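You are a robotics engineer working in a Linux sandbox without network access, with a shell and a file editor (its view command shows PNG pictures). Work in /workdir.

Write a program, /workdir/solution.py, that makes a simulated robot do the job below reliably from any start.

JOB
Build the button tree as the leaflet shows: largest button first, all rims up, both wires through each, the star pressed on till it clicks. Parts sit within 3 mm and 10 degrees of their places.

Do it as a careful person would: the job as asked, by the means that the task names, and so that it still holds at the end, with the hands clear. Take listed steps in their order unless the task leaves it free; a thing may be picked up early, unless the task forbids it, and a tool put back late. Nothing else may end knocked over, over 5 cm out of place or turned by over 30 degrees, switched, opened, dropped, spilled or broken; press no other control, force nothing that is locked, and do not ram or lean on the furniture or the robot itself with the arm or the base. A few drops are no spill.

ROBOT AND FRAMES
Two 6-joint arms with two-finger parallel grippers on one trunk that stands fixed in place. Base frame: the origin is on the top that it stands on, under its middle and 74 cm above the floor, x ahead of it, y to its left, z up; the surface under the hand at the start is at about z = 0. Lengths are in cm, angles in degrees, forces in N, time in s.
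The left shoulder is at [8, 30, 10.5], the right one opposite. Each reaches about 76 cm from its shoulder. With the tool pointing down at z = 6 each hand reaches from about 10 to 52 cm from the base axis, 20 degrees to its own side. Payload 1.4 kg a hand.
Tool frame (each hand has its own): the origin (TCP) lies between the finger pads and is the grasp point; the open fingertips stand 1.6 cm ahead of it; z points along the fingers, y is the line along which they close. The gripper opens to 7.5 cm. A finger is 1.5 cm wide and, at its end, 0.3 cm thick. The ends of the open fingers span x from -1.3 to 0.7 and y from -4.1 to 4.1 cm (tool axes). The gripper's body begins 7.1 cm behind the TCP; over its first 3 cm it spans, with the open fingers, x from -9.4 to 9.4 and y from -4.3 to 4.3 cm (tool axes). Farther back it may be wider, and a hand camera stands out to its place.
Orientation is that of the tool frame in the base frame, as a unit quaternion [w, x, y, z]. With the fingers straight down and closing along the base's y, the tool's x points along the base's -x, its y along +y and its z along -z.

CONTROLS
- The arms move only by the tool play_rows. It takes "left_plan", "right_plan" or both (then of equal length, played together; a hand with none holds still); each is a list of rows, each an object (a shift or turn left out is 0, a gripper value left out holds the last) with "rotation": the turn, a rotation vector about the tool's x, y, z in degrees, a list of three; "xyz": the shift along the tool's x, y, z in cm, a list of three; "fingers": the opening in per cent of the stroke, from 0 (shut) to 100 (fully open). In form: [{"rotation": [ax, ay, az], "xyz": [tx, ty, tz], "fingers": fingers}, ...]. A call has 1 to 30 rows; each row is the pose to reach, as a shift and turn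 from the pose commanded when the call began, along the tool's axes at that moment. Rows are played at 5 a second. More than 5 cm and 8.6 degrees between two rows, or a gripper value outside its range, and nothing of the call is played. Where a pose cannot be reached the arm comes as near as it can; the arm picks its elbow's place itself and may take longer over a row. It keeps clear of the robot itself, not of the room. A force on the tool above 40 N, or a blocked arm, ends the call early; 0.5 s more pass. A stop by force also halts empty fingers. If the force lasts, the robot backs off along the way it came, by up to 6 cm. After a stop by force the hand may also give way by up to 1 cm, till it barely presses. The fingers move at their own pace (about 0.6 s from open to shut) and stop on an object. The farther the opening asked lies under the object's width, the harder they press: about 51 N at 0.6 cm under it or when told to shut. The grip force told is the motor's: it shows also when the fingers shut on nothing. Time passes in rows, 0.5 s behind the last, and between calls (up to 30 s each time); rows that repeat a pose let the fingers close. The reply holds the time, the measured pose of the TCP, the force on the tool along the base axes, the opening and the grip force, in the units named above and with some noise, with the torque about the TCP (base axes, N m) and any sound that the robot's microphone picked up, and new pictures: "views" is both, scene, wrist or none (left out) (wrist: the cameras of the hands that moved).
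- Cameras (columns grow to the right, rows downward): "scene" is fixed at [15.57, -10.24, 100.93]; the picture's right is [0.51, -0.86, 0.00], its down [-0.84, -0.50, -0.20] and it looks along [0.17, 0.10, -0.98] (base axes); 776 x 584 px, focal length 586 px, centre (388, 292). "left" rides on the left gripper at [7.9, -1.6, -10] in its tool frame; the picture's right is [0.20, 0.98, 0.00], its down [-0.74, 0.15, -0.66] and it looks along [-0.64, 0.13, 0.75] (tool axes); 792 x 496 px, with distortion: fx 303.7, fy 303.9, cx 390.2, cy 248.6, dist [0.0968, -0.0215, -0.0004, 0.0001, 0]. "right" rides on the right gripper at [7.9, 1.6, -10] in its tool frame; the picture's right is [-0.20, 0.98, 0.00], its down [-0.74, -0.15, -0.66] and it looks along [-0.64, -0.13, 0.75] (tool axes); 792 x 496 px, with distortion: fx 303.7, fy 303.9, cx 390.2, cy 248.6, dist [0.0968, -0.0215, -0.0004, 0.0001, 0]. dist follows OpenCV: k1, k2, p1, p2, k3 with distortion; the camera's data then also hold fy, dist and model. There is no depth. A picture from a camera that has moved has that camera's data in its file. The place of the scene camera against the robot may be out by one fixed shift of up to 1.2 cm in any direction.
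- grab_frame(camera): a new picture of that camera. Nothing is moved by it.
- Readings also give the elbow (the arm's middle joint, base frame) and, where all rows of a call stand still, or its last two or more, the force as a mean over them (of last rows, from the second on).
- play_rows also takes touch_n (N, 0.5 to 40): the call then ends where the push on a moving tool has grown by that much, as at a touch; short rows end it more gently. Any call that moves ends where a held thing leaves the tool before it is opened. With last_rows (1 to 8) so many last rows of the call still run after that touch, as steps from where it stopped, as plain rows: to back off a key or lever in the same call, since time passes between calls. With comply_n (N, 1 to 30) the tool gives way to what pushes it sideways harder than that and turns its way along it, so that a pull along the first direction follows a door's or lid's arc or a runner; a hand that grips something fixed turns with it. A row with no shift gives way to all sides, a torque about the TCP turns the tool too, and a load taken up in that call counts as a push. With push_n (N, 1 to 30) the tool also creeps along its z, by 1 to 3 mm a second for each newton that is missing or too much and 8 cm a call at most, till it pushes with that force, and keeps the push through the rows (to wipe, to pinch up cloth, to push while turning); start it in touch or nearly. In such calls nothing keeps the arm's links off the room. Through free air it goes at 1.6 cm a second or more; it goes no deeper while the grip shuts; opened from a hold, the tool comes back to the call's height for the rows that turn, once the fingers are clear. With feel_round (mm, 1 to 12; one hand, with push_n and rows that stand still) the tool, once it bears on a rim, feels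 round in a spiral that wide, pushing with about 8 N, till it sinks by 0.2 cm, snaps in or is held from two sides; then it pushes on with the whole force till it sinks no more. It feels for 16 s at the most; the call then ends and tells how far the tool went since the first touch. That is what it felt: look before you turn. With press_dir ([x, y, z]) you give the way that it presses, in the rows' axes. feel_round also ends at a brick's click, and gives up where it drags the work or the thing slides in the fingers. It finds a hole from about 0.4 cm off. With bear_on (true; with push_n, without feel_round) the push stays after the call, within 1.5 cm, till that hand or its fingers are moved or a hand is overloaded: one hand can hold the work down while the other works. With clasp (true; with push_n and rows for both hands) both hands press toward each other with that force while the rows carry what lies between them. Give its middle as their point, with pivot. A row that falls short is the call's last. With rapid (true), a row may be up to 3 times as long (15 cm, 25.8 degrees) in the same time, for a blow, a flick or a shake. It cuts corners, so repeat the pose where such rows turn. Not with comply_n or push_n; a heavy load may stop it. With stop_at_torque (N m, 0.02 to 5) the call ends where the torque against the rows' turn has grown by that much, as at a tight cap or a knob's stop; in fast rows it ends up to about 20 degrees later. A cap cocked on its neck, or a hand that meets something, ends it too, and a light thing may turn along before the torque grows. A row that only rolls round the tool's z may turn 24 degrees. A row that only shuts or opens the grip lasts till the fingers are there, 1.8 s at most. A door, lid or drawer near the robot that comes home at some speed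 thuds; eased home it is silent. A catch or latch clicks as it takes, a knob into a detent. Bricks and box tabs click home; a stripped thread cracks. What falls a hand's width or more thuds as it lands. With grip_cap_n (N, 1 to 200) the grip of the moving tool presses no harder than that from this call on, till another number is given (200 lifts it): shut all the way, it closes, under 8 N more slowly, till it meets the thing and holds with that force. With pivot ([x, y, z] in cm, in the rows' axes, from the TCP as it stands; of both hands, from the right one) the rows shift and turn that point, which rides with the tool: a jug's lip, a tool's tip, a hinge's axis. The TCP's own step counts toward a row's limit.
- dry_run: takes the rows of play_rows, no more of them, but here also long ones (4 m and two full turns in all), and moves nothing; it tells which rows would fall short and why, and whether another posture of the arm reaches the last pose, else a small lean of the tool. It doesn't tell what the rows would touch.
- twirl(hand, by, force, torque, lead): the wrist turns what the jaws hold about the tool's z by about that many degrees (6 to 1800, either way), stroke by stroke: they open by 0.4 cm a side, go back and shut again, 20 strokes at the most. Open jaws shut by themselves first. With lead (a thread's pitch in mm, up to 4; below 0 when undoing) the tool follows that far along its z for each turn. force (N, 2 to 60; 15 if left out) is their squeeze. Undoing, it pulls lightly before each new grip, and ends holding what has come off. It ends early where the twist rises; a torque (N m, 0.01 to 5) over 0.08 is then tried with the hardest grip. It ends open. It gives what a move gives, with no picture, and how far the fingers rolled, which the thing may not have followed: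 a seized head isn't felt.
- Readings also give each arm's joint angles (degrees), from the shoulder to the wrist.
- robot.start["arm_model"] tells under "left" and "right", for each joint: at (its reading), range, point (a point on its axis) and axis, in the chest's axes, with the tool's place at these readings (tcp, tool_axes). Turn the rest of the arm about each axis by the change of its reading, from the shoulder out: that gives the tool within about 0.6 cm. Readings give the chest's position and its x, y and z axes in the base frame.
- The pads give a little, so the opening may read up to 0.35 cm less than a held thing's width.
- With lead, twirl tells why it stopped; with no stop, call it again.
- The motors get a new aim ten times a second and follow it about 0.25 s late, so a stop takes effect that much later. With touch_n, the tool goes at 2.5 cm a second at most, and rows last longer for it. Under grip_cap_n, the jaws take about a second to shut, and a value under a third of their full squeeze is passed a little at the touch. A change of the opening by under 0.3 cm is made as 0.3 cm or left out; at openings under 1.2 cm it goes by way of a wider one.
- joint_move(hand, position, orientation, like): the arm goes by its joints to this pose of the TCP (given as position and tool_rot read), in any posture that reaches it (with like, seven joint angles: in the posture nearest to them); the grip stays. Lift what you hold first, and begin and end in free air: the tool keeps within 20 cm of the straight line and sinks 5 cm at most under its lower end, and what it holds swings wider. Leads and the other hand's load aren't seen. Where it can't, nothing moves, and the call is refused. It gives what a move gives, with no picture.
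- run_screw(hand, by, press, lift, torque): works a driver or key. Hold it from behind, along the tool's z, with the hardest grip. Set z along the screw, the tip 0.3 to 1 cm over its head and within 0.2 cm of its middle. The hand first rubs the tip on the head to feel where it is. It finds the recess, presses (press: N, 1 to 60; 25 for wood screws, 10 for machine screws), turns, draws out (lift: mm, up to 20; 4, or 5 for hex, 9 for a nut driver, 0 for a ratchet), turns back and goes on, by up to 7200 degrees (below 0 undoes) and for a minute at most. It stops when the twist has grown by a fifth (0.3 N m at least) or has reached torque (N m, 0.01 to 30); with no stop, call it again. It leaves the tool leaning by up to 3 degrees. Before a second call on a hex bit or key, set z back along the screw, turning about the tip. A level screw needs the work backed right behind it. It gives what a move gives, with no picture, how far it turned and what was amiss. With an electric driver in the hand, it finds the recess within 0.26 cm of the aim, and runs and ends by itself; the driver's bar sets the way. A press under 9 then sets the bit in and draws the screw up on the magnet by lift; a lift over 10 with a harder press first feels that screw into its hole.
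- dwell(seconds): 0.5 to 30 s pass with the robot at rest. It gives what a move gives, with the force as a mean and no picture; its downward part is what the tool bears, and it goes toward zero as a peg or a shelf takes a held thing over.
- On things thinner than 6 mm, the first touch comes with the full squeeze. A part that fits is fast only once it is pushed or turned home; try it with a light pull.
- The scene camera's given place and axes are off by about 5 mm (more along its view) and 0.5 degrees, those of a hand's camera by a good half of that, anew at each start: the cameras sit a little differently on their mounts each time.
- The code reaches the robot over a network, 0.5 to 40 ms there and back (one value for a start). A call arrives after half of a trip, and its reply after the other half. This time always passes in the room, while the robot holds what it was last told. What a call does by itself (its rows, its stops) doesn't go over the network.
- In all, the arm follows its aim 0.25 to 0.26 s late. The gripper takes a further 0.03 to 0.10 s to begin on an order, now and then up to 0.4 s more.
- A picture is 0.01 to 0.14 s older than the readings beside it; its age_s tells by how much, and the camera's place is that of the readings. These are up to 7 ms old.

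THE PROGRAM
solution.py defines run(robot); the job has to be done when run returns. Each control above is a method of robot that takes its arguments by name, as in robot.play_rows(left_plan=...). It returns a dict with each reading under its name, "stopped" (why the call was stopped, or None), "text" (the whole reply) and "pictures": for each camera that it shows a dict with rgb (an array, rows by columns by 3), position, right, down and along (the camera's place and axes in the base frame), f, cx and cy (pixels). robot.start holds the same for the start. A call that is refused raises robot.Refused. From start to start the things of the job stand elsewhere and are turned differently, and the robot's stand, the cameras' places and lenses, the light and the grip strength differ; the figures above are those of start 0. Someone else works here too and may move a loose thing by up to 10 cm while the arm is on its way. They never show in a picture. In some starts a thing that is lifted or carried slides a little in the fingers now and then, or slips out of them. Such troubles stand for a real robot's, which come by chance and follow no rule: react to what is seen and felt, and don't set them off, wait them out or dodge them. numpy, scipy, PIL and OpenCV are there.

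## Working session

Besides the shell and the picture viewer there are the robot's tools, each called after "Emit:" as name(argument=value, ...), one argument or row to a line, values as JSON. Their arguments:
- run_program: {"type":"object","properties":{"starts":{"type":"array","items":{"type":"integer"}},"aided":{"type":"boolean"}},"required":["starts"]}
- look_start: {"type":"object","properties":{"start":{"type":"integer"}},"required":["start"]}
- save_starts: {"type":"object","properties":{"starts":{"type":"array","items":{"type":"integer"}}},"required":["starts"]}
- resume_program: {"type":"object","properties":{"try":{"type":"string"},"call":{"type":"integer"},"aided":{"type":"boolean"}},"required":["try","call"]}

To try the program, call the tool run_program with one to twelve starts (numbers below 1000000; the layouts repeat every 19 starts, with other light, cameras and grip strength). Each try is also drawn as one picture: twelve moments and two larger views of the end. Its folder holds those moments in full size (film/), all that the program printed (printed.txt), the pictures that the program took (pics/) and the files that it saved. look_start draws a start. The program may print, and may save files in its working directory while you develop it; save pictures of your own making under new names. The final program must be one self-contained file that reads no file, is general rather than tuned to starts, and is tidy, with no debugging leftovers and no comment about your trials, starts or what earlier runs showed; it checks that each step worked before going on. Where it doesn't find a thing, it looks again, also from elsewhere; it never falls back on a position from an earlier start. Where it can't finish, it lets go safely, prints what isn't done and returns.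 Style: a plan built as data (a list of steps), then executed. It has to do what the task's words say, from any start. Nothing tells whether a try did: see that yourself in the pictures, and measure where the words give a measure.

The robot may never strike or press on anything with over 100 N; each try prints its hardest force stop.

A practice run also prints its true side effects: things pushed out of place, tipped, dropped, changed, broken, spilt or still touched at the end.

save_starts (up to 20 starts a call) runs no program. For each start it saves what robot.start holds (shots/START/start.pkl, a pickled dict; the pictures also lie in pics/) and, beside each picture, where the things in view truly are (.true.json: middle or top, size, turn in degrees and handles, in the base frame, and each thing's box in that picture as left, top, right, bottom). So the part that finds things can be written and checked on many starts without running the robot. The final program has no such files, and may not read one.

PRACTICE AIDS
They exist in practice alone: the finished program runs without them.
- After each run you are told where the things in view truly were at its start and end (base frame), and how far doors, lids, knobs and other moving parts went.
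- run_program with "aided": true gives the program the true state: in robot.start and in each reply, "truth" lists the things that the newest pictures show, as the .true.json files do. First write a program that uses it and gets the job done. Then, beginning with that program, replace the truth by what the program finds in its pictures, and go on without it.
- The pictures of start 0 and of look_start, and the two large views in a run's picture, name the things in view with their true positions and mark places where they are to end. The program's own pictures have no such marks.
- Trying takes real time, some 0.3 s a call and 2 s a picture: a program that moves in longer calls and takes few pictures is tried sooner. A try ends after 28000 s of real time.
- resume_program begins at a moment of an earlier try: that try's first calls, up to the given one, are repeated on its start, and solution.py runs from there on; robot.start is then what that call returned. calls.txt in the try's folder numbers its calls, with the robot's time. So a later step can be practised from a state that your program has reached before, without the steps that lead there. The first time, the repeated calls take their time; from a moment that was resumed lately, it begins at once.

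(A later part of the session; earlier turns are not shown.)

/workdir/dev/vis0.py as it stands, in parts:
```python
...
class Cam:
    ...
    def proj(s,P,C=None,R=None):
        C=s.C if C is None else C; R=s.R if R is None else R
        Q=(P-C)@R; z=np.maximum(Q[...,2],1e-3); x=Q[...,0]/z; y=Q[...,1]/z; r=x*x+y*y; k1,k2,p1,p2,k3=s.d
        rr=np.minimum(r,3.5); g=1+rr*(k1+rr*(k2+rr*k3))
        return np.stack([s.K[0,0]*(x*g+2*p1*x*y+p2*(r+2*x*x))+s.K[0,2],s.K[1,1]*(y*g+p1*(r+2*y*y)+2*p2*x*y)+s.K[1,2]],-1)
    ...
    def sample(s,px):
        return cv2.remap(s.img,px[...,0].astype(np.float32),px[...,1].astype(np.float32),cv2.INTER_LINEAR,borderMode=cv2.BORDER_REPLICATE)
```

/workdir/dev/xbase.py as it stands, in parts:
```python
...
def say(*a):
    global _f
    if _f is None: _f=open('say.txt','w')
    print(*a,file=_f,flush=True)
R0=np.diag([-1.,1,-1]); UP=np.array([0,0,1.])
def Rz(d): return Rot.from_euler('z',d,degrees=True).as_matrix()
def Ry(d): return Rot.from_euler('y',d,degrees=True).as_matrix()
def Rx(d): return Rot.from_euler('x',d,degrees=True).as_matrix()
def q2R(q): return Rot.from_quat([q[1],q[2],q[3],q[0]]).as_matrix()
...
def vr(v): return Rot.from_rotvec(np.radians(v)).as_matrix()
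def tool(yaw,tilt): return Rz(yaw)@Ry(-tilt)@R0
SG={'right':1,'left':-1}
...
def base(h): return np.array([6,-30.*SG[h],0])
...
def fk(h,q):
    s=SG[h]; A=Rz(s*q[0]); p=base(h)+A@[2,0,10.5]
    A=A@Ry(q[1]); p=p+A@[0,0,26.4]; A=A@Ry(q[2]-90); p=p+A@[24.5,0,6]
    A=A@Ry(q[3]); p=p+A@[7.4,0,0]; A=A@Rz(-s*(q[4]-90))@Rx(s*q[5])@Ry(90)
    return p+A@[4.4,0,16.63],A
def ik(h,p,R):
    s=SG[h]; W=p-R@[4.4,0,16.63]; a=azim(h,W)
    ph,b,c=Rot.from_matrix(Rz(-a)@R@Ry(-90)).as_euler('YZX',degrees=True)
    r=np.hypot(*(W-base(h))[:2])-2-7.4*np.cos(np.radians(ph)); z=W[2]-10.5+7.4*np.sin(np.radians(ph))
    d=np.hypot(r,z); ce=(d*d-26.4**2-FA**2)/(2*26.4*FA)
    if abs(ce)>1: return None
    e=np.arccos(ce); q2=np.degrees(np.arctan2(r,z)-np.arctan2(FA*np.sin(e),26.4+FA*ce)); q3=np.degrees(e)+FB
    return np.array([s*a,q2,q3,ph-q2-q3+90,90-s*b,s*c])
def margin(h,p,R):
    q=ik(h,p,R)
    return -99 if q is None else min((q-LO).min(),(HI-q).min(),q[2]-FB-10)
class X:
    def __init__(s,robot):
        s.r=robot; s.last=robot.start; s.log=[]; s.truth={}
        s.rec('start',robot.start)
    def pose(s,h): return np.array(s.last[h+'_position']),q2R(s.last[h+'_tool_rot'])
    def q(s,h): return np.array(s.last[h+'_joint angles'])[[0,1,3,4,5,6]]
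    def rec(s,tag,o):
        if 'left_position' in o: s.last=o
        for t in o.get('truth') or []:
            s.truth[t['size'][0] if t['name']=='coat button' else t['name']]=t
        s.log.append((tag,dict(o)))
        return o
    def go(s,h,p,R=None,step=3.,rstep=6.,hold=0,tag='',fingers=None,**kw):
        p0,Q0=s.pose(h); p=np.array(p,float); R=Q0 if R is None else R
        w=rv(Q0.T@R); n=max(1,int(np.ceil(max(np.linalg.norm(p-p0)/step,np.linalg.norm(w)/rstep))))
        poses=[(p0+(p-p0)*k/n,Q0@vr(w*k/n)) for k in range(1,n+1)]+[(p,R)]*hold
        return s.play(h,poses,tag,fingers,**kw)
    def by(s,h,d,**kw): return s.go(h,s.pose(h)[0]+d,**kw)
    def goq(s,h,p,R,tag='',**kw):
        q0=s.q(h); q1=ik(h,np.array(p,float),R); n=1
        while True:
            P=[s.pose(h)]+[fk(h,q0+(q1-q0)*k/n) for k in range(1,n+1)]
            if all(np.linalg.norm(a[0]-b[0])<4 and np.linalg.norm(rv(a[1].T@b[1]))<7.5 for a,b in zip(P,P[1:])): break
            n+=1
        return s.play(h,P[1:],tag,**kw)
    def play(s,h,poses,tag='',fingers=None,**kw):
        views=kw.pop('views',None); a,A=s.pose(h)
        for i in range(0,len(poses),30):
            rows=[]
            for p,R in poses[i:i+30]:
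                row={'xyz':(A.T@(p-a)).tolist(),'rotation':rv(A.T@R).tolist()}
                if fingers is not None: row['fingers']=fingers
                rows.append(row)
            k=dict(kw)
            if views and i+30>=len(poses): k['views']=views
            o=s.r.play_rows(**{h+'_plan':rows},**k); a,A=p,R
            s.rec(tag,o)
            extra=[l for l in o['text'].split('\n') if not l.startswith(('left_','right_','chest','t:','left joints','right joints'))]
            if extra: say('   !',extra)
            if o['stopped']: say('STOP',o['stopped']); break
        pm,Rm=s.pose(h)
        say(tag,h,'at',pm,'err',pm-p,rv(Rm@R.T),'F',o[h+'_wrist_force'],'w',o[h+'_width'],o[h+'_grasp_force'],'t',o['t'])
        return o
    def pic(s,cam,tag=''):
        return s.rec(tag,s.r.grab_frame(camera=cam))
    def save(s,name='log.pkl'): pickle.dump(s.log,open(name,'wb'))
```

View /tmp/a.png

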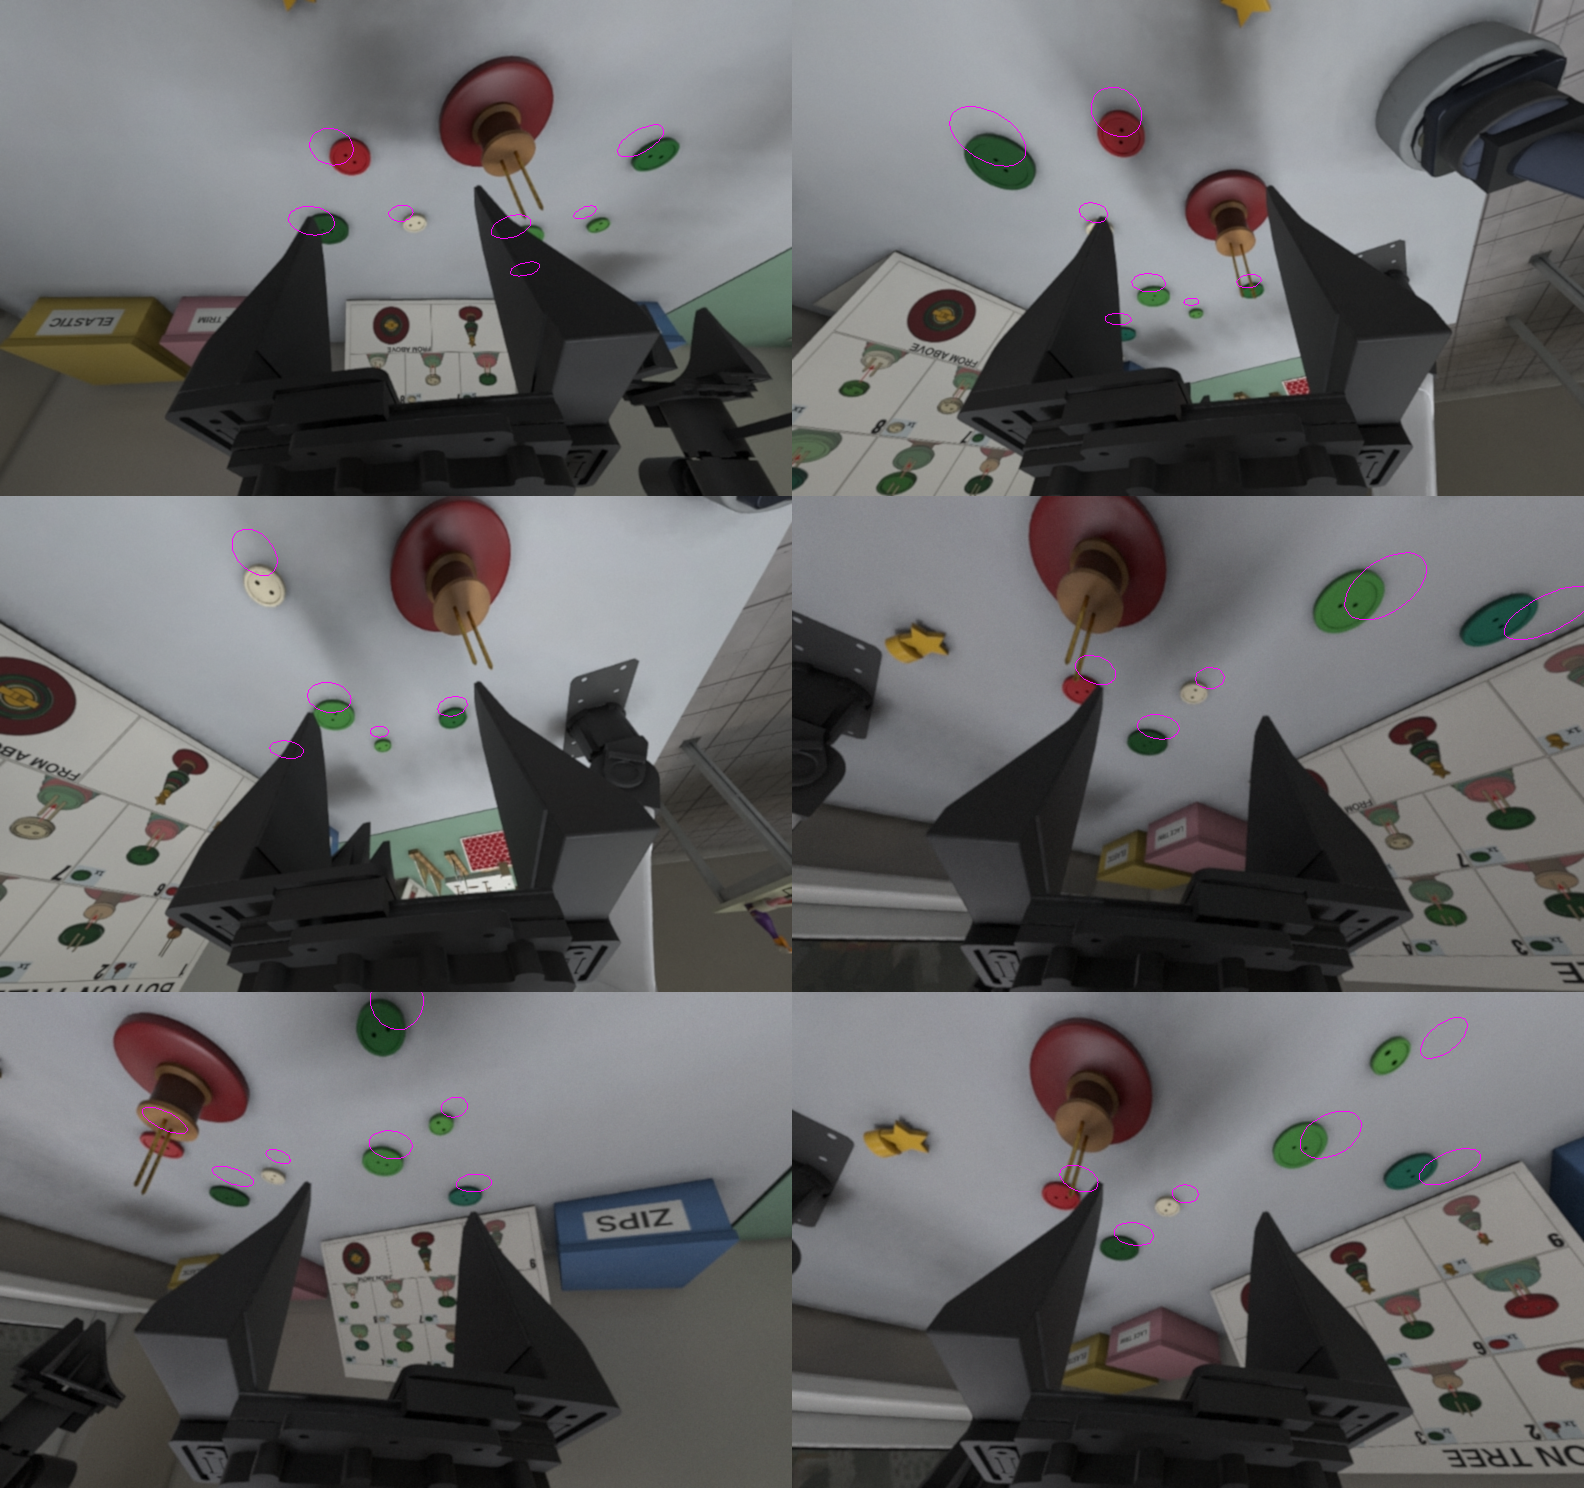

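```bash
cd /workdir/dev; cat >> vis0.py <<'E'
def disc_pts(c,r,h,eye,axis=UP,n=48):
    e1=np.cross(axis,[1,0,0] if abs(axis[0])<.9 else [0,1,0]); e1/=np.linalg.norm(e1); e2=np.cross(axis,e1)
    a=np.arange(n)*2*np.pi/n; N=np.outer(np.cos(a),e1)+np.outer(np.sin(a),e2)
    side=((eye-c-r*N)*N).sum(1)>0; up=np.sign((eye-c)@axis)
    P=c+r*N+np.outer(np.where(side,-up,up)*h/2,axis)
    return P,np.cross(axis,N),side
def normals(cam,P,T,c,C=None,R=None):
    a=cam.proj(P,C,R); t=cam.proj(P+.01*T,C,R)-a; n=np.c_[t[:,1],-t[:,0]]; n/=np.linalg.norm(n,axis=1)[:,None]
    n*=np.sign(((a-cam.proj(c,C,R))*n).sum(1))[:,None]
    return a,n
def edge(cam,a,n,L):
    t=np.arange(-L-3,L+3.01,.5); tang=np.c_[-n[:,1],n[:,0]]
    pr=sum(cam.sample(a[:,None]+t[None,:,None]*n[:,None]+k*tang[:,None]) for k in(-1,0,1))/3
    g=np.linalg.norm(gaussian_filter1d(pr,1.2,axis=1,order=1),axis=2)*2
    w=g*np.exp(-.5*(t/L)**2)*(np.abs(t)<=L); i=w.argmax(1); k=np.arange(len(a))
    for _ in range(2): i=np.clip(i+np.where(g[k,i+1]>g[k,i],1,np.where(g[k,i-1]>g[k,i],-1,0)),5,len(t)-6)
    y0,y1,y2=g[k,i-1],g[k,i],g[k,i+1]; d=np.clip(.5*(y0-y2)/np.minimum(y0-2*y1+y2,-1e-6),-1,1)
    return t[i]+.5*d,y1,pr[k,i-5],pr[k,i+5]
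def chroma(img):
    g=np.log(cv2.GaussianBlur(img,(0,0),1.)+12); c=np.dstack([g[...,0]-g[...,1],(g[...,0]+g[...,1])/2-g[...,2]])
    s=cv2.resize(np.clip(c*250+128,0,255).astype(np.uint8),None,fx=.25,fy=.25,interpolation=cv2.INTER_AREA)
    m=np.dstack([cv2.medianBlur(np.ascontiguousarray(s[...,k]),71) for k in(0,1)])
    return c-(cv2.resize(m.astype(np.float32),c.shape[1::-1])-128)/250
E
cat > cal1.py <<'E'
import pickle,sys
from vis0 import *
run=sys.argv[1]
L=pickle.load(open(f'../runs/{run}/log.pkl','rb'))
T={}
for tag,o in L:
    for t in o['truth']:
        if t['name']=='coat button': T[t['size'][0]]=np.array(t['centre'])
out=[]
for tag,o in L:
  for h in ('left','right'):
    if tag[0] in 'ch' and h in o['pictures']:
        c=Cam(o['pictures'][h]); ch=chroma(c.img); sat=np.linalg.norm(ch,axis=2)
        masks={'g':(ch[...,0]<-.15),'r':(ch[...,0]>.3),'c':(ch[...,1]>.1)&(abs(ch[...,0])<.12)&(c.img.mean(2)>130)}
        masks={k:cv2.GaussianBlur(m.astype(np.float32),(0,0),1.5) for k,m in masks.items()}
        cls={d:'r' if d==4.3 else 'c' if d==3.2 else 'g' for d in T}
        best=(-1e9,None)
        rings={d:(disc_pts(p,d/2*.75,.8,c.C,n=12)[0],disc_pts(p,d/2*1.3,.8,c.C,n=12)[0]) for d,p in T.items()}
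        def score(w):
            R=vr(w)@c.R; s=0
            for d,(I,O) in rings.items():
                for P,sg in((I,1),(O,-1)):
                    px=c.proj(P,None,R); s+=sg*map_coordinates(masks[cls[d]],px[:,::-1].T,order=1).sum()
            return s
        rng=np.random.default_rng(0); W=rng.normal(0,3,(500,3)); S=np.array([score(w) for w in W])
        for sg in(1.5,.7,.3):
            W=W[np.argsort(-S)[:6]]; W=np.r_[W,np.repeat(W,25,0)+rng.normal(0,sg,(150,3))]; S=np.array([score(w) for w in W])
        x=np.r_[W[S.argmax()],0,0,0]
        for Ls in(5,4,3,2,2):
            C,R=c.C+x[3:],vr(x[:3])@c.R; obs=[]
            for d,p in T.items():
                P,Tn,side=disc_pts(p,d/2-.0,.8,C); a,n=normals(c,P,Tn,p,C,R)
                off,g,ci,co=edge(c,a,n,Ls)
                inn=map_coordinates(masks[cls[d]],(a-4*n)[:,::-1].T,order=1)
                ok=(a[:,0]>5)&(a[:,0]<786)&(a[:,1]>5)&(a[:,1]<490)&(g>5)&(inn>.3)&(co.mean(1)>70)&(np.ptp(co,axis=1)<25)
                if ok.sum()>24: obs+=[(d,P[i],a[i]+off[i]*n[i],n[i],side[i]) for i in np.flatnonzero(ok)]
            if not obs: break
            P=np.array([b[1] for b in obs]); m=np.array([b[2] for b in obs]); n=np.array([b[3] for b in obs]); sd=np.array([b[4] for b in obs])
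            f=lambda x:np.r_[((c.proj(P,c.C+x[3:],vr(x[:3])@c.R)-m)*n).sum(1),x[3:]*.3]
            r=least_squares(f,x,loss='soft_l1',f_scale=.3); x=r.x
        if not obs: continue
        res=r.fun[:-3]; nb=len({b[0] for b in obs})
        q=np.array(o[h+'_joint angles'])[[0,1,3,4,5,6]]; Rt=q2R(o[h+'_tool_rot'])
        C,R=c.C+x[3:],vr(x[:3])@c.R; tcp=C+vr(x[:3])@(o[h+'_position']-c.C)
        print(tag,h[0],nb,'res %.2f top %.2f side %.2f'%(res.std(),np.median(res[~sd]),np.median(res[sd])),'rot(tool)',Rt.T@x[:3],'dTCP',tcp-o[h+'_position'],'q',q.round())
        out.append(dict(tag=tag,h=h,nb=nb,q=q,C=C,R=R,C0=c.C,R0=c.R,obs=obs,K=c.K,d=c.d,p=np.array(o[h+'_position']),Rt=Rt,res=res.std(),F=o[h+'_wrist_force'],Tq=o[h+'_wrist_torque']))
pickle.dump((T,out),open(f'cal_{run}.pkl','wb'))
E
python3 cal1.py 004_start0 | cut -c1-140 | awk 'NR<=20 || (NR>40 && NR<=58)'; python3 cal1.py 004_start9 >/tmp/c9.txt; head -8 /tmp/c9.txt
```

```text
c0 r 6 res 0.50 top 0.49 side 0.57 rot(tool) [-2.68  0.9   2.39] dTCP [-0.42 -0.87  0.3 ] q [ 21. -28. 108.  81.  76. -40.]
c1 r 5 res 0.58 top 0.80 side 0.58 rot(tool) [ 0.74  2.4  -0.16] dTCP [-0.31 -1.34 -0.18] q [ 66.  -7.  94.  83. 100.  48.]
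c2 r 7 res 0.48 top 0.51 side 0.69 rot(tool) [-2.53  1.85  2.05] dTCP [-0.36 -1.18  0.17] q [ 42. -19. 106.  77.  80. -30.]
c3 r 6 res 0.50 top 0.56 side 0.83 rot(tool) [ 0.44  3.06 -0.02] dTCP [-0.22 -1.21 -0.02] q [65.  4. 83. 79. 98. 31.]
c4 r 7 res 0.47 top 0.51 side 1.04 rot(tool) [0.18 2.97 0.96] dTCP [-0.15 -1.29 -0.02] q [58. 11. 75. 79. 97. 24.]
c5 r 6 res 0.44 top 0.43 side 0.74 rot(tool) [-2.23  2.46  1.55] dTCP [-0.12 -1.2   0.38] q [ 54. -10.  98.  82.  87. -20.]
c6 r 6 res 0.48 top 0.48 side 0.62 rot(tool) [-2.24  2.05  1.54] dTCP [-0.55 -1.13  0.08] q [ 38. -32. 111.  77.  80. -20.]
h7 r 7 res 0.49 top 0.49 side 0.53 rot(tool) [-2.23  1.98  1.41] dTCP [-0.49 -1.12  0.02] q [ 38. -33. 111.  74.  79. -19.]
h7 r 7 res 0.55 top 0.45 side 0.60 rot(tool) [-2.02  2.15  1.41] dTCP [-0.58 -1.1   0.04] q [ 39. -34. 112.  75.  82. -16.]
h7 r 7 res 0.57 top 0.40 side 0.61 rot(tool) [-2.15  2.15  1.29] dTCP [-0.6  -1.07  0.04] q [ 40. -33. 111.  75.  82. -16.]
h7 r 6 res 0.50 top 0.46 side 0.55 rot(tool) [-2.19  1.86  1.51] dTCP [-0.51 -1.14  0.03] q [ 39. -34. 112.  75.  79. -20.]
h7 r 7 res 0.49 top 0.51 side 0.50 rot(tool) [-2.24  2.08  1.23] dTCP [-0.59 -1.05  0.07] q [ 39. -33. 110.  77.  81. -17.]
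h7 r 7 res 0.47 top 0.48 side 0.55 rot(tool) [-2.05  2.11  1.54] dTCP [-0.52 -1.18 -0.04] q [ 40. -34. 112.  73.  81. -17.]
c7 r 6 res 0.46 top 0.60 side 0.57 rot(tool) [-0.63  2.75  0.51] dTCP [-0.48 -1.2  -0.17] q [61.  2. 80. 80. 91.  5.]
c8 r 7 res 0.55 top 0.48 side 0.60 rot(tool) [-2.59  0.82  2.85] dTCP [-0.47 -0.76  0.11] q [ 18. -25. 101.  83.  70. -43.]
c9 r 6 res 0.48 top 0.46 side 0.83 rot(tool) [-2.63 -0.1   2.81] dTCP [-0.37 -0.96  0.27] q [ 21. -22. 109.  79.  64. -60.]
c10 r 6 res 0.64 top 0.51 side 0.67 rot(tool) [-2.36  2.79  0.68] dTCP [-0.2  -1.38  0.12] q [ 60. -15. 103.  72.  86. -11.]
c11 r 7 res 0.52 top 0.69 side 0.68 rot(tool) [0.27 3.21 0.14] dTCP [-0.03 -1.34 -0.35] q [72. 10. 76. 76. 97. 23.]
c12 r 4 res 0.64 top 0.75 side 0.60 rot(tool) [-0.56  4.32  3.03] dTCP [-1.11 -0.83  1.23] q [ 56.  16.  68.  83.  85. -25.]
c13 r 6 res 0.58 top 0.41 side 1.06 rot(tool) [-0.3   2.97  0.69] dTCP [-0.38 -0.78  0.27] q [42.  6. 81. 82. 95. 23.]
c0 l 6 res 0.59 top 0.67 side 0.61 rot(tool) [-2.72  2.9   1.92] dTCP [ 0.12  1.25 -0.15] q [ 56. -36. 106.  81.  97.  12.]
c1 l 5 res 0.69 top 0.35 side 1.07 rot(tool) [-2.67  2.95  1.44] dTCP [-0.11  1.36 -0.27] q [53.  3. 88. 73. 89. -5.]
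c2 l 6 res 0.59 top 0.57 side 0.96 rot(tool) [-1.52  3.24  1.18] dTCP [-0.02  1.53 -0.12] q [ 47. -42. 120.  71.  86.  -7.]
c3 l 5 res 0.63 top 0.50 side 0.86 rot(tool) [-1.91  2.81  1.08] dTCP [ 0.04  1.43 -0.33] q [ 51.   7.  78.  80.  85. -17.]
c4 l 7 res 0.51 top 0.54 side 0.81 rot(tool) [-0.34  4.06  0.6 ] dTCP [-0.25  0.76  0.1 ] q [ 16. -18. 103.  76.  80. -27.]
c5 l 7 res 0.58 top 0.49 side 1.10 rot(tool) [-0.82  3.31  0.99] dTCP [-0.43  0.9  -0.28] q [ 18. -36. 114.  74.  81. -16.]
c6 l 6 res 0.54 top 0.52 side 0.88 rot(tool) [-0.35  3.94  0.34] dTCP [-0.04  1.09 -0.09] q [ 30. -14.  98.  75.  78. -31.]
h7 l 6 res 0.60 top 0.47 side 0.75 rot(tool) [0.06 4.08 0.58] dTCP [0.07 1.14 0.  ] q [ 32. -12.  96.  77.  77. -34.]
h7 l 6 res 0.65 top 0.64 side 0.42 rot(tool) [-0.25  3.66  0.9 ] dTCP [-0.29  1.1  -0.14] q [ 32. -13.  97.  77.  77. -32.]
h7 l 5 res 0.64 top 0.49 side 0.98 rot(tool) [0.17 4.03 0.51] dTCP [-0.03  1.21  0.11] q [ 32. -13.  97.  77.  77. -34.]
h7 l 6 res 0.59 top 0.51 side 0.78 rot(tool) [0.03 3.97 0.75] dTCP [-0.08  0.99 -0.04] q [ 32. -12.  96.  77.  77. -32.]
h7 l 5 res 0.60 top 0.67 side 0.45 rot(tool) [-0.18  3.76  0.67] dTCP [-0.21  1.12 -0.1 ] q [ 32. -13.  96.  78.  77. -33.]
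h7 l 5 res 0.55 top 0.45 side 0.79 rot(tool) [-0.67  3.12  0.94] dTCP [-0.43  1.2  -0.41] q [ 31. -13.  97.  76.  77. -33.]
c7 l 3 res 0.68 top 0.40 side 1.16 rot(tool) [-0.13  3.39  0.91] dTCP [0.04 1.47 0.19] q [ 38.  17.  69.  80.  80. -34.]
c8 l 6 res 0.50 top 0.65 side 1.05 rot(tool) [-3.7  -0.7   3.74] dTCP [ 0.37  1.22 -0.26] q [ 77.  -9.  97.  80. 116.  60.]
c9 l 6 res 0.55 top 0.59 side 1.03 rot(tool) [-3.94 -1.17  3.  ] dTCP [ 0.28  0.97 -0.11] q [ 68.  -4.  94.  77. 116.  64.]
c10 l 5 res 0.58 top 0.43 side 0.68 rot(tool) [0.07 4.07 0.22] dTCP [-0.15  0.72  0.42] q [ 18.  13.  77.  80.  82. -38.]
c11 l 7 res 0.54 top 0.40 side 1.06 rot(tool) [-3.48  2.37  2.61] dTCP [ 0.46  1.06 -0.05] q [ 65. -12.  90.  84.  99.  27.]
c0 r 7 res 0.36 top 0.41 side 0.49 rot(tool) [1.71 1.58 0.28] dTCP [-0.21 -0.42  0.12] q [ 20. -28. 108.  82.  76. -40.]
c1 r 7 res 0.45 top 0.51 side 0.53 rot(tool) [ 1.63 -1.55 -0.38] dTCP [ 0.07  0.11 -0.02] q [ 66.  -7.  94.  83. 101.  49.]
c2 r 5 res 0.49 top 0.37 side 0.64 rot(tool) [2.14 1.86 0.2 ] dTCP [-0.16 -0.2   0.1 ] q [ 42. -19. 105.  77.  79. -32.]
c3 r 5 res 0.47 top 0.57 side 0.77 rot(tool) [ 2.17 -0.92 -0.64] dTCP [-0.04  0.14 -0.12] q [65.  4. 83. 79. 98. 31.]
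c4 r 5 res 0.55 top 0.44 side 0.92 rot(tool) [ 2.37 -0.63 -0.21] dTCP [-0.07  0.13  0.01] q [58. 11. 75. 79. 98. 24.]
c5 r 6 res 0.42 top 0.43 side 0.63 rot(tool) [2.63 1.26 0.02] dTCP [-0.1  -0.02  0.08] q [ 54. -10.  98.  82.  87. -20.]
c6 r 7 res 0.43 top 0.36 side 0.60 rot(tool) [ 2.04  1.32 -0.57] dTCP [-0.13 -0.28  0.07] q [ 38. -33. 111.  77.  80. -21.]
h7 r 6 res 0.39 top 0.47 side 0.48 rot(tool) [ 2.19  1.06 -0.22] dTCP [-0.29 -0.14  0.13] q [ 39. -33. 111.  74.  80. -18.]
```

```bash
cd /workdir/dev; cat > cal2.py <<'E'
import pickle,sys
from vis0 import *
T,out=pickle.load(open(f'cal_{sys.argv[1]}.pkl','rb'))
D=sorted(T)
def chain(h,q):
    s=SG[h]; A=Rz(s*q[0]); p=base(h)+A@[2,0,10.5]; P=[base(h),p]; Ax=[s*UP,A[:,1]]
    A=A@Ry(q[1]); p=p+A@[0,0,26.4]; P.append(p);Ax.append(A[:,1]); A=A@Ry(q[2]-90); p=p+A@[24.5,0,6];P.append(p);Ax.append(A[:,1])
    A=A@Ry(q[3]); p=p+A@[7.4,0,0]; P.append(p);Ax.append(-s*A[:,2]); A=A@Rz(-s*(q[4]-90)); P.append(p);Ax.append(s*A[:,0]); A=A@Rx(s*q[5])@Ry(90)
    return np.array(P),np.array(Ax),p,A
def grav(h,q):
    P,Ax,W,A=chain(h,q); coms=[(1,(P[1]+P[2])/2,1.4),(2,(P[2]+P[3])/2,1.0),(3,(P[3]+P[4])/2,.45),(4,W+A@[0,0,2],.4),(5,W+A@[1.,0,7],.7)]
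    return np.array([sum(m*9.8*np.cross(c-P[j],-UP)@Ax[j] for k,c,m in coms if k>=j) for j in range(6)])/100
for o in out:
    o['P']=np.array([b[1] for b in o['obs']]); o['m']=np.array([b[2] for b in o['obs']]); o['n']=np.array([b[3] for b in o['obs']]); o['sd']=np.array([b[4] for b in o['obs']])
    o['id']=np.array([D.index(b[0]) for b in o['obs']]); r=o['P']-np.array([T[b[0]] for b in o['obs']]); r[:,2]=0; o['rad']=r/np.linalg.norm(r,axis=1)[:,None]
    o['g']=grav(o['h'],o['q']); o['ch']=chain(o['h'],o['q'])
    c=Cam.__new__(Cam); c.K=o['K']; c.d=o['d']; o['cam']=c
out=[o for o in out if o['nb']>=4]
def run(use,free=False):
    spec=dict(off=(12,3.),mt=(6,.4),mr=(6,.5),xy=(14,.03),dr=(1,.1),b=(4,1),pp=(4,.5),f=(2,.005),flex=(6,1.),base=(12,.3),im=(6*len(out),.15))
    names=[k for k in spec if k in use]; ix={}; n=0
    for k in names: ix[k]=slice(n,n+spec[k][0]); n+=spec[k][0]
    sig=np.concatenate([np.full(*spec[k]) for k in names])
    def get(x,k): return x[ix[k]] if k in ix else np.zeros(spec[k][0])
    def res(x):
        R=[]
        for j,o in enumerate(out):
            i=0 if o['h']=='right' else 1; dq=get(x,'off')[6*i:6*i+6]+get(x,'flex')*o['g']+get(x,'im')[6*j:6*j+6]
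            P,Ax,W,A=o['ch']; C=o['C0']+o['Rt']@get(x,'mt')[3*i:3*i+3]; Q=o['R0']@vr(get(x,'mr')[3*i:3*i+3])
            M=Rot.from_rotvec(np.radians(dq)[:,None]*Ax).as_matrix()
            for k in range(5,-1,-1): C=P[k]+M[k]@(C-P[k]); Q=M[k]@Q
            bb=get(x,'base')[6*i:6*i+6]; B=vr(bb[3:]); C=base(o['h'])+B@(C-base(o['h']))+bb[:3]; Q=B@Q
            X=o['P']+np.c_[get(x,'xy').reshape(7,2),np.zeros(7)][o['id']]+o['rad']*get(x,'dr')
            px=o['cam'].proj(X,C,Q); pp=o['K'][:2,2]; px=pp+(px-pp)*(1+get(x,'f')[i])+get(x,'pp')[2*i:2*i+2]
            R.append(((px-o['m'])*o['n']).sum(1)-get(x,'b')[2*i+o['sd']])
        return np.r_[np.concatenate(R),x/sig*.6]
    x=np.zeros(n)
    for it in range(7):
        r=res(x); J=np.array([(res(x+np.eye(n)[k]*1e-4)-r)/1e-4 for k in range(n)]).T
        w=1/np.sqrt(1+(r/(.4 if it>2 else 5))**2); w[-n:]=1
        x-=np.linalg.lstsq(J*w[:,None],r*w,rcond=None)[0]
    r=res(x)[:-n]; print(use,'MAD',np.median(abs(r))*1.48)
    for k in names:
        if k=='im': print('  im std',x[ix[k]].reshape(-1,6).std(0))
        elif k!='xy': print('  ',k,x[ix[k]]*(100 if k=='f' else 1))
run(['off','mt','mr','xy','dr','b'])
run(['off','mt','mr','xy','dr','b','flex'])
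run(['off','mt','mr','xy','dr','b','flex','pp','f','base'])
run(['off','mt','mr','xy','dr','b','flex','pp','f','im'])
print(np.array([o['g'] for o in out[::10]]))
E
time python3 cal2.py 004_start0; python3 cal2.py 004_start9 | head -44
```

```text
['off', 'mt', 'mr', 'xy', 'dr', 'b'] MAD 1.2778731483326498
   off [-1.93  0.98  0.58  1.6  -1.65 -1.14 -0.22  1.09  3.4  -0.45  1.76 -1.89]
   mt [ 0.3  -0.1  -0.95 -0.61  0.24 -2.29]
   mr [-0.06  0.22  1.13  0.17  0.16 -0.4 ]
   dr [-0.]
   b [0.69 0.64 0.64 0.81]
['off', 'mt', 'mr', 'xy', 'dr', 'b', 'flex'] MAD 1.2642927807342852
   off [-1.92  1.68 -1.87  2.7  -1.62 -1.16 -0.21  1.43  1.34  0.53  1.73 -1.99]
   mt [ 0.54 -0.15 -0.4  -0.47  0.22 -1.78]
   mr [-0.32  0.29  1.18 -0.01  0.25 -0.41]
   dr [-0.01]
   b [0.76 0.58 0.64 0.77]
   flex [ 0.   -0.02  0.15  0.32  0.93  0.83]
['off', 'mt', 'mr', 'xy', 'dr', 'b', 'flex', 'pp', 'f', 'base'] MAD 0.963350779818487
   off [-1.09  1.38  0.28  1.52 -1.92  0.48  0.06  0.23  0.92  2.17  1.52 -1.5 ]
   mt [ 0.29 -0.15 -0.41  0.11 -0.13 -0.81]
   mr [-0.14  0.82  0.29 -0.15  0.14 -0.64]
   dr [-0.01]
   b [0.61 0.73 0.75 0.74]
   pp [ 0.98 -0.89  0.81  0.07]
   f [-0.6  -0.13]
   flex [-0.   -0.02  0.1  -0.17  0.16  1.27]
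   base [ 0.86 -0.34  0.17 -0.3  -0.91 -0.01  1.39 -0.09 -0.27  0.67 -1.   -0.  ]
['off', 'mt', 'mr', 'xy', 'dr', 'b', 'flex', 'pp', 'f', 'im'] MAD 0.26932723813710363
   off [-1.26  0.6  -1.29  1.95 -1.22 -0.29  0.21  0.65 -1.58  2.48  2.23 -1.31]
   mt [ 0.26 -0.32 -0.73  0.01  0.19 -0.36]
   mr [-0.45  0.49  0.63 -0.63 -0.12 -0.16]
   dr [0.]
   b [0.69 0.67 0.83 0.78]
   pp [ 0.14 -0.11 -0.33  0.05]
   f [0.43 0.53]
   flex [-0.    0.03  0.33  0.49  2.31  0.14]
  im std [0.16 0.15 0.13 0.17 0.16 0.21]
[[ 0.    1.09  5.07  0.44  0.09  0.  ]
 [ 0.    0.54  5.18  0.62  0.07 -0.  ]
 [ 0.    5.81  5.11  0.26 -0.03 -0.  ]
 [ 0.    3.34  5.14  0.23  0.15 -0.  ]
 [ 0.    0.04  4.92  0.66 -0.05  0.  ]
 [ 0.    3.43  5.21  0.45  0.08 -0.  ]
 [ 0.    4.71  5.04  0.13  0.01 -0.  ]
 [ 0.    1.28  5.12  0.47 -0.04 -0.  ]]
['off', 'mt', 'mr', 'xy', 'dr', 'b'] MAD 0.9397888127152249
   off [ 0.3   0.28  1.41 -1.26  1.97  0.11  1.    0.49 -1.01 -0.84  1.32  0.42]
   mt [-0.09  0.21 -0.72  0.74 -0.27 -0.13]
   mr [ 0.05 -0.04  0.09 -0.77  0.79  0.07]
   dr [-0.03]
   b [0.43 0.49 0.41 0.73]
['off', 'mt', 'mr', 'xy', 'dr', 'b', 'flex'] MAD 0.9120361907607802
   off [ 0.18 -0.18  0.92 -1.48  1.95 -0.11  0.97  0.21 -1.17 -1.5   1.31  0.39]
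   mt [-0.22  0.28 -0.89  0.6  -0.28 -0.48]
   mr [ 0.34 -0.13  0.15 -0.59  0.78  0.07]
   dr [-0.02]
   b [0.35 0.57 0.45 0.72]
   flex [-0.    0.01  0.21 -0.41 -0.61  0.44]
['off', 'mt', 'mr', 'xy', 'dr', 'b', 'flex', 'pp', 'f', 'base'] MAD 0.8285215033792703
   off [ 0.26  0.52  0.04 -0.83  1.89 -0.14 -0.13  1.01 -1.02 -2.26  1.21 -0.2 ]
   mt [-0.03  0.08 -0.24  0.06  0.06 -0.32]
   mr [ 0.32 -0.    0.43  0.07  0.51 -0.32]
   dr [-0.02]
   b [0.43 0.47 0.41 0.73]
   pp [-0.21 -1.65  1.13 -1.83]
   f [-0.51 -0.34]
   flex [ 0.   -0.01  0.23 -0.22  0.78  0.38]
   base [ 0.1   0.2   0.09 -0.09 -0.81  0.   -0.95  0.08  0.2   0.27 -0.93  0.  ]
['off', 'mt', 'mr', 'xy', 'dr', 'b', 'flex', 'pp', 'f', 'im'] MAD 0.2299676204357472
   off [ 0.97 -0.44  2.79 -0.76  2.26  0.75  1.24 -0.26  0.5  -0.55  1.52  1.25]
   mt [-0.21  0.14 -0.46  0.8  -0.23 -0.  ]
   mr [ 0.06 -0.16 -0.15 -0.72  0.53  0.44]
   dr [-0.01]
   b [0.49 0.51 0.56 0.67]
   pp [-0.51 -0.23 -0.05 -0.15]
   f [0.27 0.23]
   flex [-0.    0.07 -0.32  0.46  1.48  0.06]
  im std [0.21 0.11 0.09 0.11 0.11 0.18]
[[ 0.    1.09  5.06  0.44  0.09  0.  ]
 [ 0.    0.57  5.17  0.61  0.07 -0.  ]
 [ 0.    5.77  5.08  0.23 -0.03  0.  ]
 [ 0.    2.35  5.04  0.47 -0.04 -0.  ]
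 [ 0.    0.23  5.21  0.67  0.06 -0.  ]
 [ 0.    4.58  5.21  0.29 -0.19 -0.  ]
 [ 0.    4.78  5.09  0.17  0.    0.  ]
 [ 0.    5.45  5.05  0.12 -0.02 -0.  ]]
real	0m41.889s
user	0m45.691s
sys	0m0.900s
```

```bash
cd /workdir/dev
sed -i 's/^run(/#run(/; s/^print(np.array/#print(np.array/' cal2.py; echo "run(['off','mr','xy','b'])" >> cal2.py; python3 cal2.py 004_start0
python3 - <<'E'
s=open('xbase.py').read()
s=s.replace("        s.rec('start',robot.start)\n","        s.rec('start',robot.start); s.cmd={h:s.pose(h) for h in SG}; s.off={h:np.zeros(6) for h in SG}\n    def raw(s,h,p,R): return fk(h,ik(h,np.array(p,float),R)-s.off[h])\n    def true(s,h): return fk(h,s.q(h)+s.off[h])\n")
s=s.replace("p0,Q0=s.pose(h); p=np","p0,Q0=s.cmd[h]; p=np").replace("s.go(h,s.pose(h)[0]+d","s.go(h,s.cmd[h][0]+d")
s=s.replace("q0=s.q(h); q1","q0=ik(h,*s.cmd[h]); q1").replace("P=[s.pose(h)]+","P=[s.cmd[h]]+").replace("a,A=s.pose(h)","a,A=s.cmd[h]")
s=s.replace("a,A=p,R\n            s.rec(tag,o)","a,A=p,R\n            s.rec(tag,o); s.cmd[h]=s.pose(h) if o['stopped'] or 'out of reach' in o['text'] else (p,R)")
open('xbase.py','w').write(s)
E
```

```text
['off', 'mr', 'xy', 'b'] MAD 1.5888589779936748
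   off [-1.67  0.36 -0.44  2.46 -1.61 -1.13 -0.41  2.26 -2.52  4.27  1.81 -2.72]
   mr [ 0.65 -0.16  1.14  0.03  0.56 -0.98]
   b [1.3  0.21 1.19 0.47]
```

```bash
cd /workdir/dev; cat > e3.py <<'E'
def run(robot):
    x=X(robot); x.off['right']=np.array([-1.7,0.7,-0.2,2.2,-1.6,-1.1]); x.off['left']=np.array([-.3,1.5,-1,3,1.8,-2.2])
    def to(h,p,R,tag,q=True,**kw):
        p1,R1=x.raw(h,p,R); say('margin',margin(h,p1,R1))
        return (x.goq if q else x.go)(h,p1,R1,tag=tag,**kw)
    def fix(h,p,R,tag,**kw):
        pt,Rt=x.true(h); c,C=x.cmd[h]
        return x.go(h,c+p-pt,R@Rt.T@C,tag=tag,**kw)
    st=np.array([20.7,1.7,0]); b=np.array([37.4,-15,.4]); h='right'
    yaw_st=138-90; R=tool(80-90+0,25); tip=lambda R:R@[0,0,1.2]
    to(h,b+[0,0,8]-tip(R),R,'pre',views='wrist')
    to(h,b+[0,0,2]-tip(R),R,'pre2',q=False,fingers=95); fix(h,b+[0,0,2]-tip(R),R,'fix',views='wrist')
    o=x.by(h,np.array([0,0,-3.]),step=.3,touch_n=4,tag='touch',views='wrist'); say('true',x.true(h)[0],o['text'])
    x.by(h,np.array([0,0,.1]),tag='ease')
    o=x.by(h,np.zeros(3),fingers=0,tag='grip',views='wrist'); say(x.truth[5.8],x.true(h)[0])
    x.by(h,np.array([0,0,6.]),tag='lift',views='wrist'); say(x.truth[5.8],x.true(h)[0])
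    to(h,[35,-12,20],tool(20,25),'up')
    R=tool(yaw_st,25); u=Rz(yaw_st)@[1,0,0]
    ya=-45; Ro=tool(ya,68); camp=st+[0,0,13.5]-Rz(ya)@[21,0,0]
    to('left',[30,25,20],tool(-10,40),'l0')
    to('left',camp-Ro@[7.9,-1.6,-10],Ro,'obs',views='both',fingers=100)
    for z in (19,17,15.5,14.5):
        p=st+[0,0,z]-tip(R); to(h,p,R,f'over{z}',q=z==19); fix(h,p,R,f'over{z}',views='wrist'); x.pic('left',f'obs{z}'); say(x.truth[5.8],x.true(h)[0])
    to(h,st+[0,0,20],R,'up',q=False)
    to(h,st+[0,0,22],tool(yaw_st,25)@Rx(0),'up',q=False)
    to(h,st+[0,0,17]+Rz(ya)@[-5,0,0],Rz(ya)@Ry(50)@Rz(-ya)@tool(yaw_st,25),'under',views='both'); x.pic('left','under')
    x.save()
E
python3 - <<'E'
from xbase import *
st=np.array([20.7,1.7,0]); ya=-45; Ro=tool(ya,68); camp=st+[0,0,13.5]-Rz(ya)@[21,0,0]
print(camp, ik('left',camp-Ro@[7.9,-1.6,-10],Ro))
for ya in range(-140,10,10):
    Ro=tool(ya,68); camp=st+[0,0,13.5]-Rz(ya)@[21,0,0]; print(ya,camp,ik('left',camp-Ro@[7.9,-1.6,-10],Ro))
print(ik('right',st+[0,0,17]+Rz(-45)@[-5,0,0],Rz(-45)@Ry(50)@Rz(45)@tool(48,25)))
E
```

```text
[ 5.85 16.55 13.5 ] [ 90.54 -55.53 146.36  29.14 131.44  20.9 ]
-140 [36.79 15.2  13.5 ] [  24.5    33.14   70.97  122.71   33.19 -141.85]
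-130 [34.2  17.79 13.5 ] [  21.63   22.49   85.06  110.4    28.36 -131.55]
-120 [31.2  19.89 13.5 ] [  19.3    10.82   98.21   95.64   24.35 -116.76]
-110 [27.88 21.43 13.5 ] [ 17.78  -2.86 111.42  76.92  22.11 -95.92]
-100 [24.35 22.38 13.5 ] [ 17.54 -18.35 124.68  55.68  23.19 -70.54]
-90 [20.7 22.7 13.5] [ 19.46 -33.67 136.01  38.15  29.05 -46.67]
-80 [17.05 22.38 13.5 ] [ 25.23 -47.33 143.71  28.63  40.77 -27.94]
-70 [13.52 21.43 13.5 ] [ 37.73 -58.08 147.8   25.82  60.33 -13.31]
-60 [10.2  19.89 13.5 ] [ 58.89 -63.13 149.05  26.09  88.97  -0.42]
-50 [ 7.2  17.79 13.5 ] [ 81.82 -59.95 147.96  27.42 119.27  13.09]
-40 [ 4.61 15.2  13.5 ] [ 96.97 -49.7  143.83  32.41 141.01  29.95]
-30 [ 2.51 12.2  13.5 ] [104.41 -34.97 135.51  45.82 153.26  53.32]
-20 [ 0.97  8.88 13.5 ] [107.27 -17.84 123.63  67.48 157.84  82.74]
-10 [ 0.02  5.35 13.5 ] [107.56  -1.92 111.28  88.68 156.8  109.51]
0 [-0.3  1.7 13.5] [106.36  10.94  99.56 104.38 152.83 128.09]
[ 52.55  -4.12 116.05  25.95  49.69  32.49]
```

```bash
cd /workdir/dev; sed -i 's/ya=-45; Ro/ya=-75; Ro/' e3.py; cat xbase.py e3.py > ../solution.py
```

```text
(no output)
```

Emit:
run_program(
  starts=[0],
  aided=true,
)

```text
start 0: the program ran to its end; ended at 25 s after 26 calls; force stops 0; side effects: bt button1 is still touched; picture: runs/005_start0/film.png
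truly, at the start (base frame, cm): tree stand middle [20.7, 1.7, 6.4], turned 138.0 degrees; coat button middle [37.4, -15.0, 0.4], turned 80.0 degrees; coat button middle [38.2, 12.8, 0.4], turned -137.0 degrees; coat button middle [49.8, 20.4, 0.4], turned -172.0 degrees; coat button middle [25.8, -11.7, 0.4], turned 49.0 degrees; coat button middle [24.1, 20.3, 0.4], turned -93.0 degrees; coat button middle [35.5, -3.4, 0.4], turned 117.0 degrees; coat button middle [35.0, 21.6, 0.4], turned 11.0 degrees; tree star middle [12.2, -15.6, 0.9], turned 144.0 degrees; stock box middle [66.5, -32.5, 4.1], turned -90.0 degrees; stock box middle [66.5, 39.5, 4.1], turned -90.0 degrees; leaflet middle [66.3, 8.5, 13.3], turned -88.0 degrees; stock box middle [66.5, -52.5, 4.1], turned -90.0 degrees
truly, at the end (base frame, cm): tree stand middle [20.7, 1.7, 6.4], turned 138.0 degrees; coat button middle [18.8, 6.1, 13.9], turned 146.0 degrees; coat button middle [38.2, 12.8, 0.4], turned -137.0 degrees; coat button middle [49.8, 20.4, 0.4], turned -172.0 degrees; coat button middle [25.8, -11.7, 0.4], turned 49.0 degrees; coat button middle [24.1, 20.3, 0.4], turned -93.0 degrees; coat button middle [35.5, -3.4, 0.4], turned 117.0 degrees; coat button middle [35.0, 21.6, 0.4], turned 11.0 degrees; tree star middle [12.2, -15.6, 0.9], turned 144.0 degrees
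```

```bash
cd /workdir/runs; cd $(ls -d 0* | tail -1); pwd; grep -v -E "^(left_|right_|chest|margin)" say.txt | cut -c1-220; ls pics/*.png | tr '\n' ' '
```

```text
/workdir/runs/005_start0
pre right at [ 36.54 -14.04   9.8 ] err [-0.84 -0.14 -0.25] [-0.81  2.57  2.07] F [2.7, 1.8, 0.6] w 7.5 0.1 t 1.6
pre2 right at [ 36.63 -14.05   4.15] err [-0.8  -0.17  0.1 ] [-0.7  1.6  0.8] F [0.2, 0.4, 0.4] w 7.11 0.0 t 2.5
fix right at [ 37.73 -13.69   4.03] err [-0.49 -0.    0.11] [-0.26  0.61  0.68] F [-0.1, 0.2, 0.7] w 7.11 0.1 t 3.2
   ! ["stopped in row 8 (right hand): the force on the tool changed by as much as was asked; the commanded pose now lies on the row's line, as far along as the tool got"]
STOP stopped in row 8 (right hand): the force on the tool changed by as much as was asked; the commanded pose now lies on the row's line, as far along as the tool got
touch right at [ 37.95 -13.79   2.39] err [-0.27 -0.1   1.47] [-0.33  0.4   0.43] F [-1.2, -0.2, 5.1] w 7.11 0.1 t 5.3
true [ 37.41 -14.88   1.8 ] t: 5.3
right joints allow a turn about the tool's z of: [80.0, -160.0]
stopped in row 8 (right hand): the force on the tool changed by as much as was asked; the commanded pose now lies on the row's line, as far along as the tool got
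ease right at [ 37.95 -13.77   2.42] err [ 0.    0.02 -0.07] [0. 0. 0.] F [-1.2, -0.3, -0.9] w 7.11 0.1 t 6.0
grip right at [ 37.97 -13.81   2.41] err [ 0.02 -0.02 -0.08] [0. 0. 0.] F [0.6, 0.0, 0.7] w 5.6 51.0 t 7.4
{'name': 'coat button', 'centre': [37.5, -14.4, 0.4], 'size': [5.8, 5.8, 0.8], 'yaw': 80.0, 'tilt': 0, 'foot_top_z': [0.0, 0.8]} [ 37.46 -14.86   1.85]
lift right at [ 38.44 -13.49   8.44] err [ 0.49  0.3  -0.05] [ 0.84 -1.27 -0.01] F [1.1, -0.3, -1.2] w 5.6 51.2 t 8.3
{'name': 'coat button', 'centre': [38.1, -14.1, 6.3], 'size': [5.8, 5.8, 0.8], 'yaw': 80.0, 'tilt': 1, 'foot_top_z': [5.8, 6.8]} [ 37.97 -14.54   7.78]
up right at [ 36.07 -10.8   20.36] err [ 0.79  0.24 -0.2 ] [ 0.78 -1.08 -1.77] F [0.2, -0.1, -1.4] w 5.6 51.0 t 9.8
l0 left at [29.81 24.1  20.29] err [-0.62  0.04 -0.34] [ 0.49  1.91 -0.55] F [0.3, 0.0, 1.4] w 7.5 0.1 t 11.5
obs left at [19.63 10.34 17.3 ] err [ 0.06  0.28 -0.59] [0.88 1.77 1.71] F [0.7, 1.0, 0.7] w 7.5 0.0 t 14.1
over19 right at [20.22  2.3  20.69] err [0.17 0.01 0.03] [0.29 0.19 0.64] F [-0.6, -0.8, -1.1] w 5.6 51.0 t 15.8
over19 right at [19.96  2.33 20.76] err [0.06 0.04 0.11] [0.42 0.16 0.97] F [-0.8, -1.8, -2.3] w 5.6 50.7 t 16.6
{'name': 'coat button', 'centre': [20.0, 0.8, 18.4], 'size': [5.8, 5.8, 0.8], 'yaw': 139.0, 'tilt': 2, 'foot_top_z': [17.9, 19.0]} [20.28  1.34 20.16]
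over17 right at [19.97  1.79 18.47] err [-0.09 -0.51 -0.19] [-1.49  0.28 -0.2 ] F [0.9, 3.0, 1.6] w 5.6 50.8 t 17.3
over17 right at [20.28  2.53 18.61] err [ 0.11 -0.27 -0.17] [-0.95  0.14 -0.43] F [0.8, 3.0, 0.8] w 5.6 50.6 t 18.0
{'name': 'coat button', 'centre': [20.2, 1.0, 16.2], 'size': [5.8, 5.8, 0.8], 'yaw': 138.0, 'tilt': 2, 'foot_top_z': [15.7, 16.7]} [20.55  1.53 18.02]
over15.5 right at [20.07  1.95 16.99] err [ 0.01 -0.36 -0.17] [-0.82  0.34 -0.4 ] F [-0.1, 1.6, 1.2] w 5.6 50.6 t 18.8
over15.5 right at [20.14  2.42 17.12] err [ 0.08 -0.28 -0.16] [-0.66  0.25 -0.35] F [1.0, 2.3, 1.3] w 5.6 50.7 t 19.5
{'name': 'coat button', 'centre': [20.2, 0.8, 14.8], 'size': [5.8, 5.8, 0.8], 'yaw': 138.0, 'tilt': 2, 'foot_top_z': [14.2, 15.3]} [20.43  1.42 16.53]
over14.5 right at [19.93  2.02 16.05] err [-0.14 -0.3  -0.11] [-0.71  0.23 -0.14] F [1.6, 2.0, 0.6] w 5.6 50.7 t 20.2
over14.5 right at [20.15  2.26 16.16] err [-0.07 -0.4  -0.11] [-0.9   0.24 -0.37] F [-0.7, -0.5, -1.8] w 5.6 51.3 t 20.9
{'name': 'coat button', 'centre': [20.1, 0.7, 13.8], 'size': [5.8, 5.8, 0.8], 'yaw': 138.0, 'tilt': 2, 'foot_top_z': [13.3, 14.4]} [20.44  1.29 15.65]
up right at [20.52  3.17 20.7 ] err [0.14 0.5  0.12] [ 1.65 -0.66 -0.15] F [0.0, -2.9, -1.1] w 5.6 51.1 t 21.8
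up right at [20.33  2.77 22.62] err [-0.05  0.12  0.04] [ 0.61 -0.36 -0.1 ] F [-0.8, -2.5, -1.6] w 5.6 50.4 t 22.7
under right at [19.08  6.43 16.43] err [ 0.19 -0.77 -1.52] [-4.13  0.39 -0.96] F [0.7, 0.1, -0.9] w 5.6 50.8 t 24.9
pics/000_left.png pics/000_right.png pics/000_scene.png pics/001_right.png pics/003_right.png pics/004_right.png pics/007_right.png pics/008_right.png pics/012_left.png pics/012_scene.png pics/014_right.png pics/015_left.png pics/017_right.png pics/018_left.png pics/020_right.png pics/022_left.png pics/024_right.png pics/025_left.png pics/028_right.png pics/028_scene.png pics/029_left.png 
```

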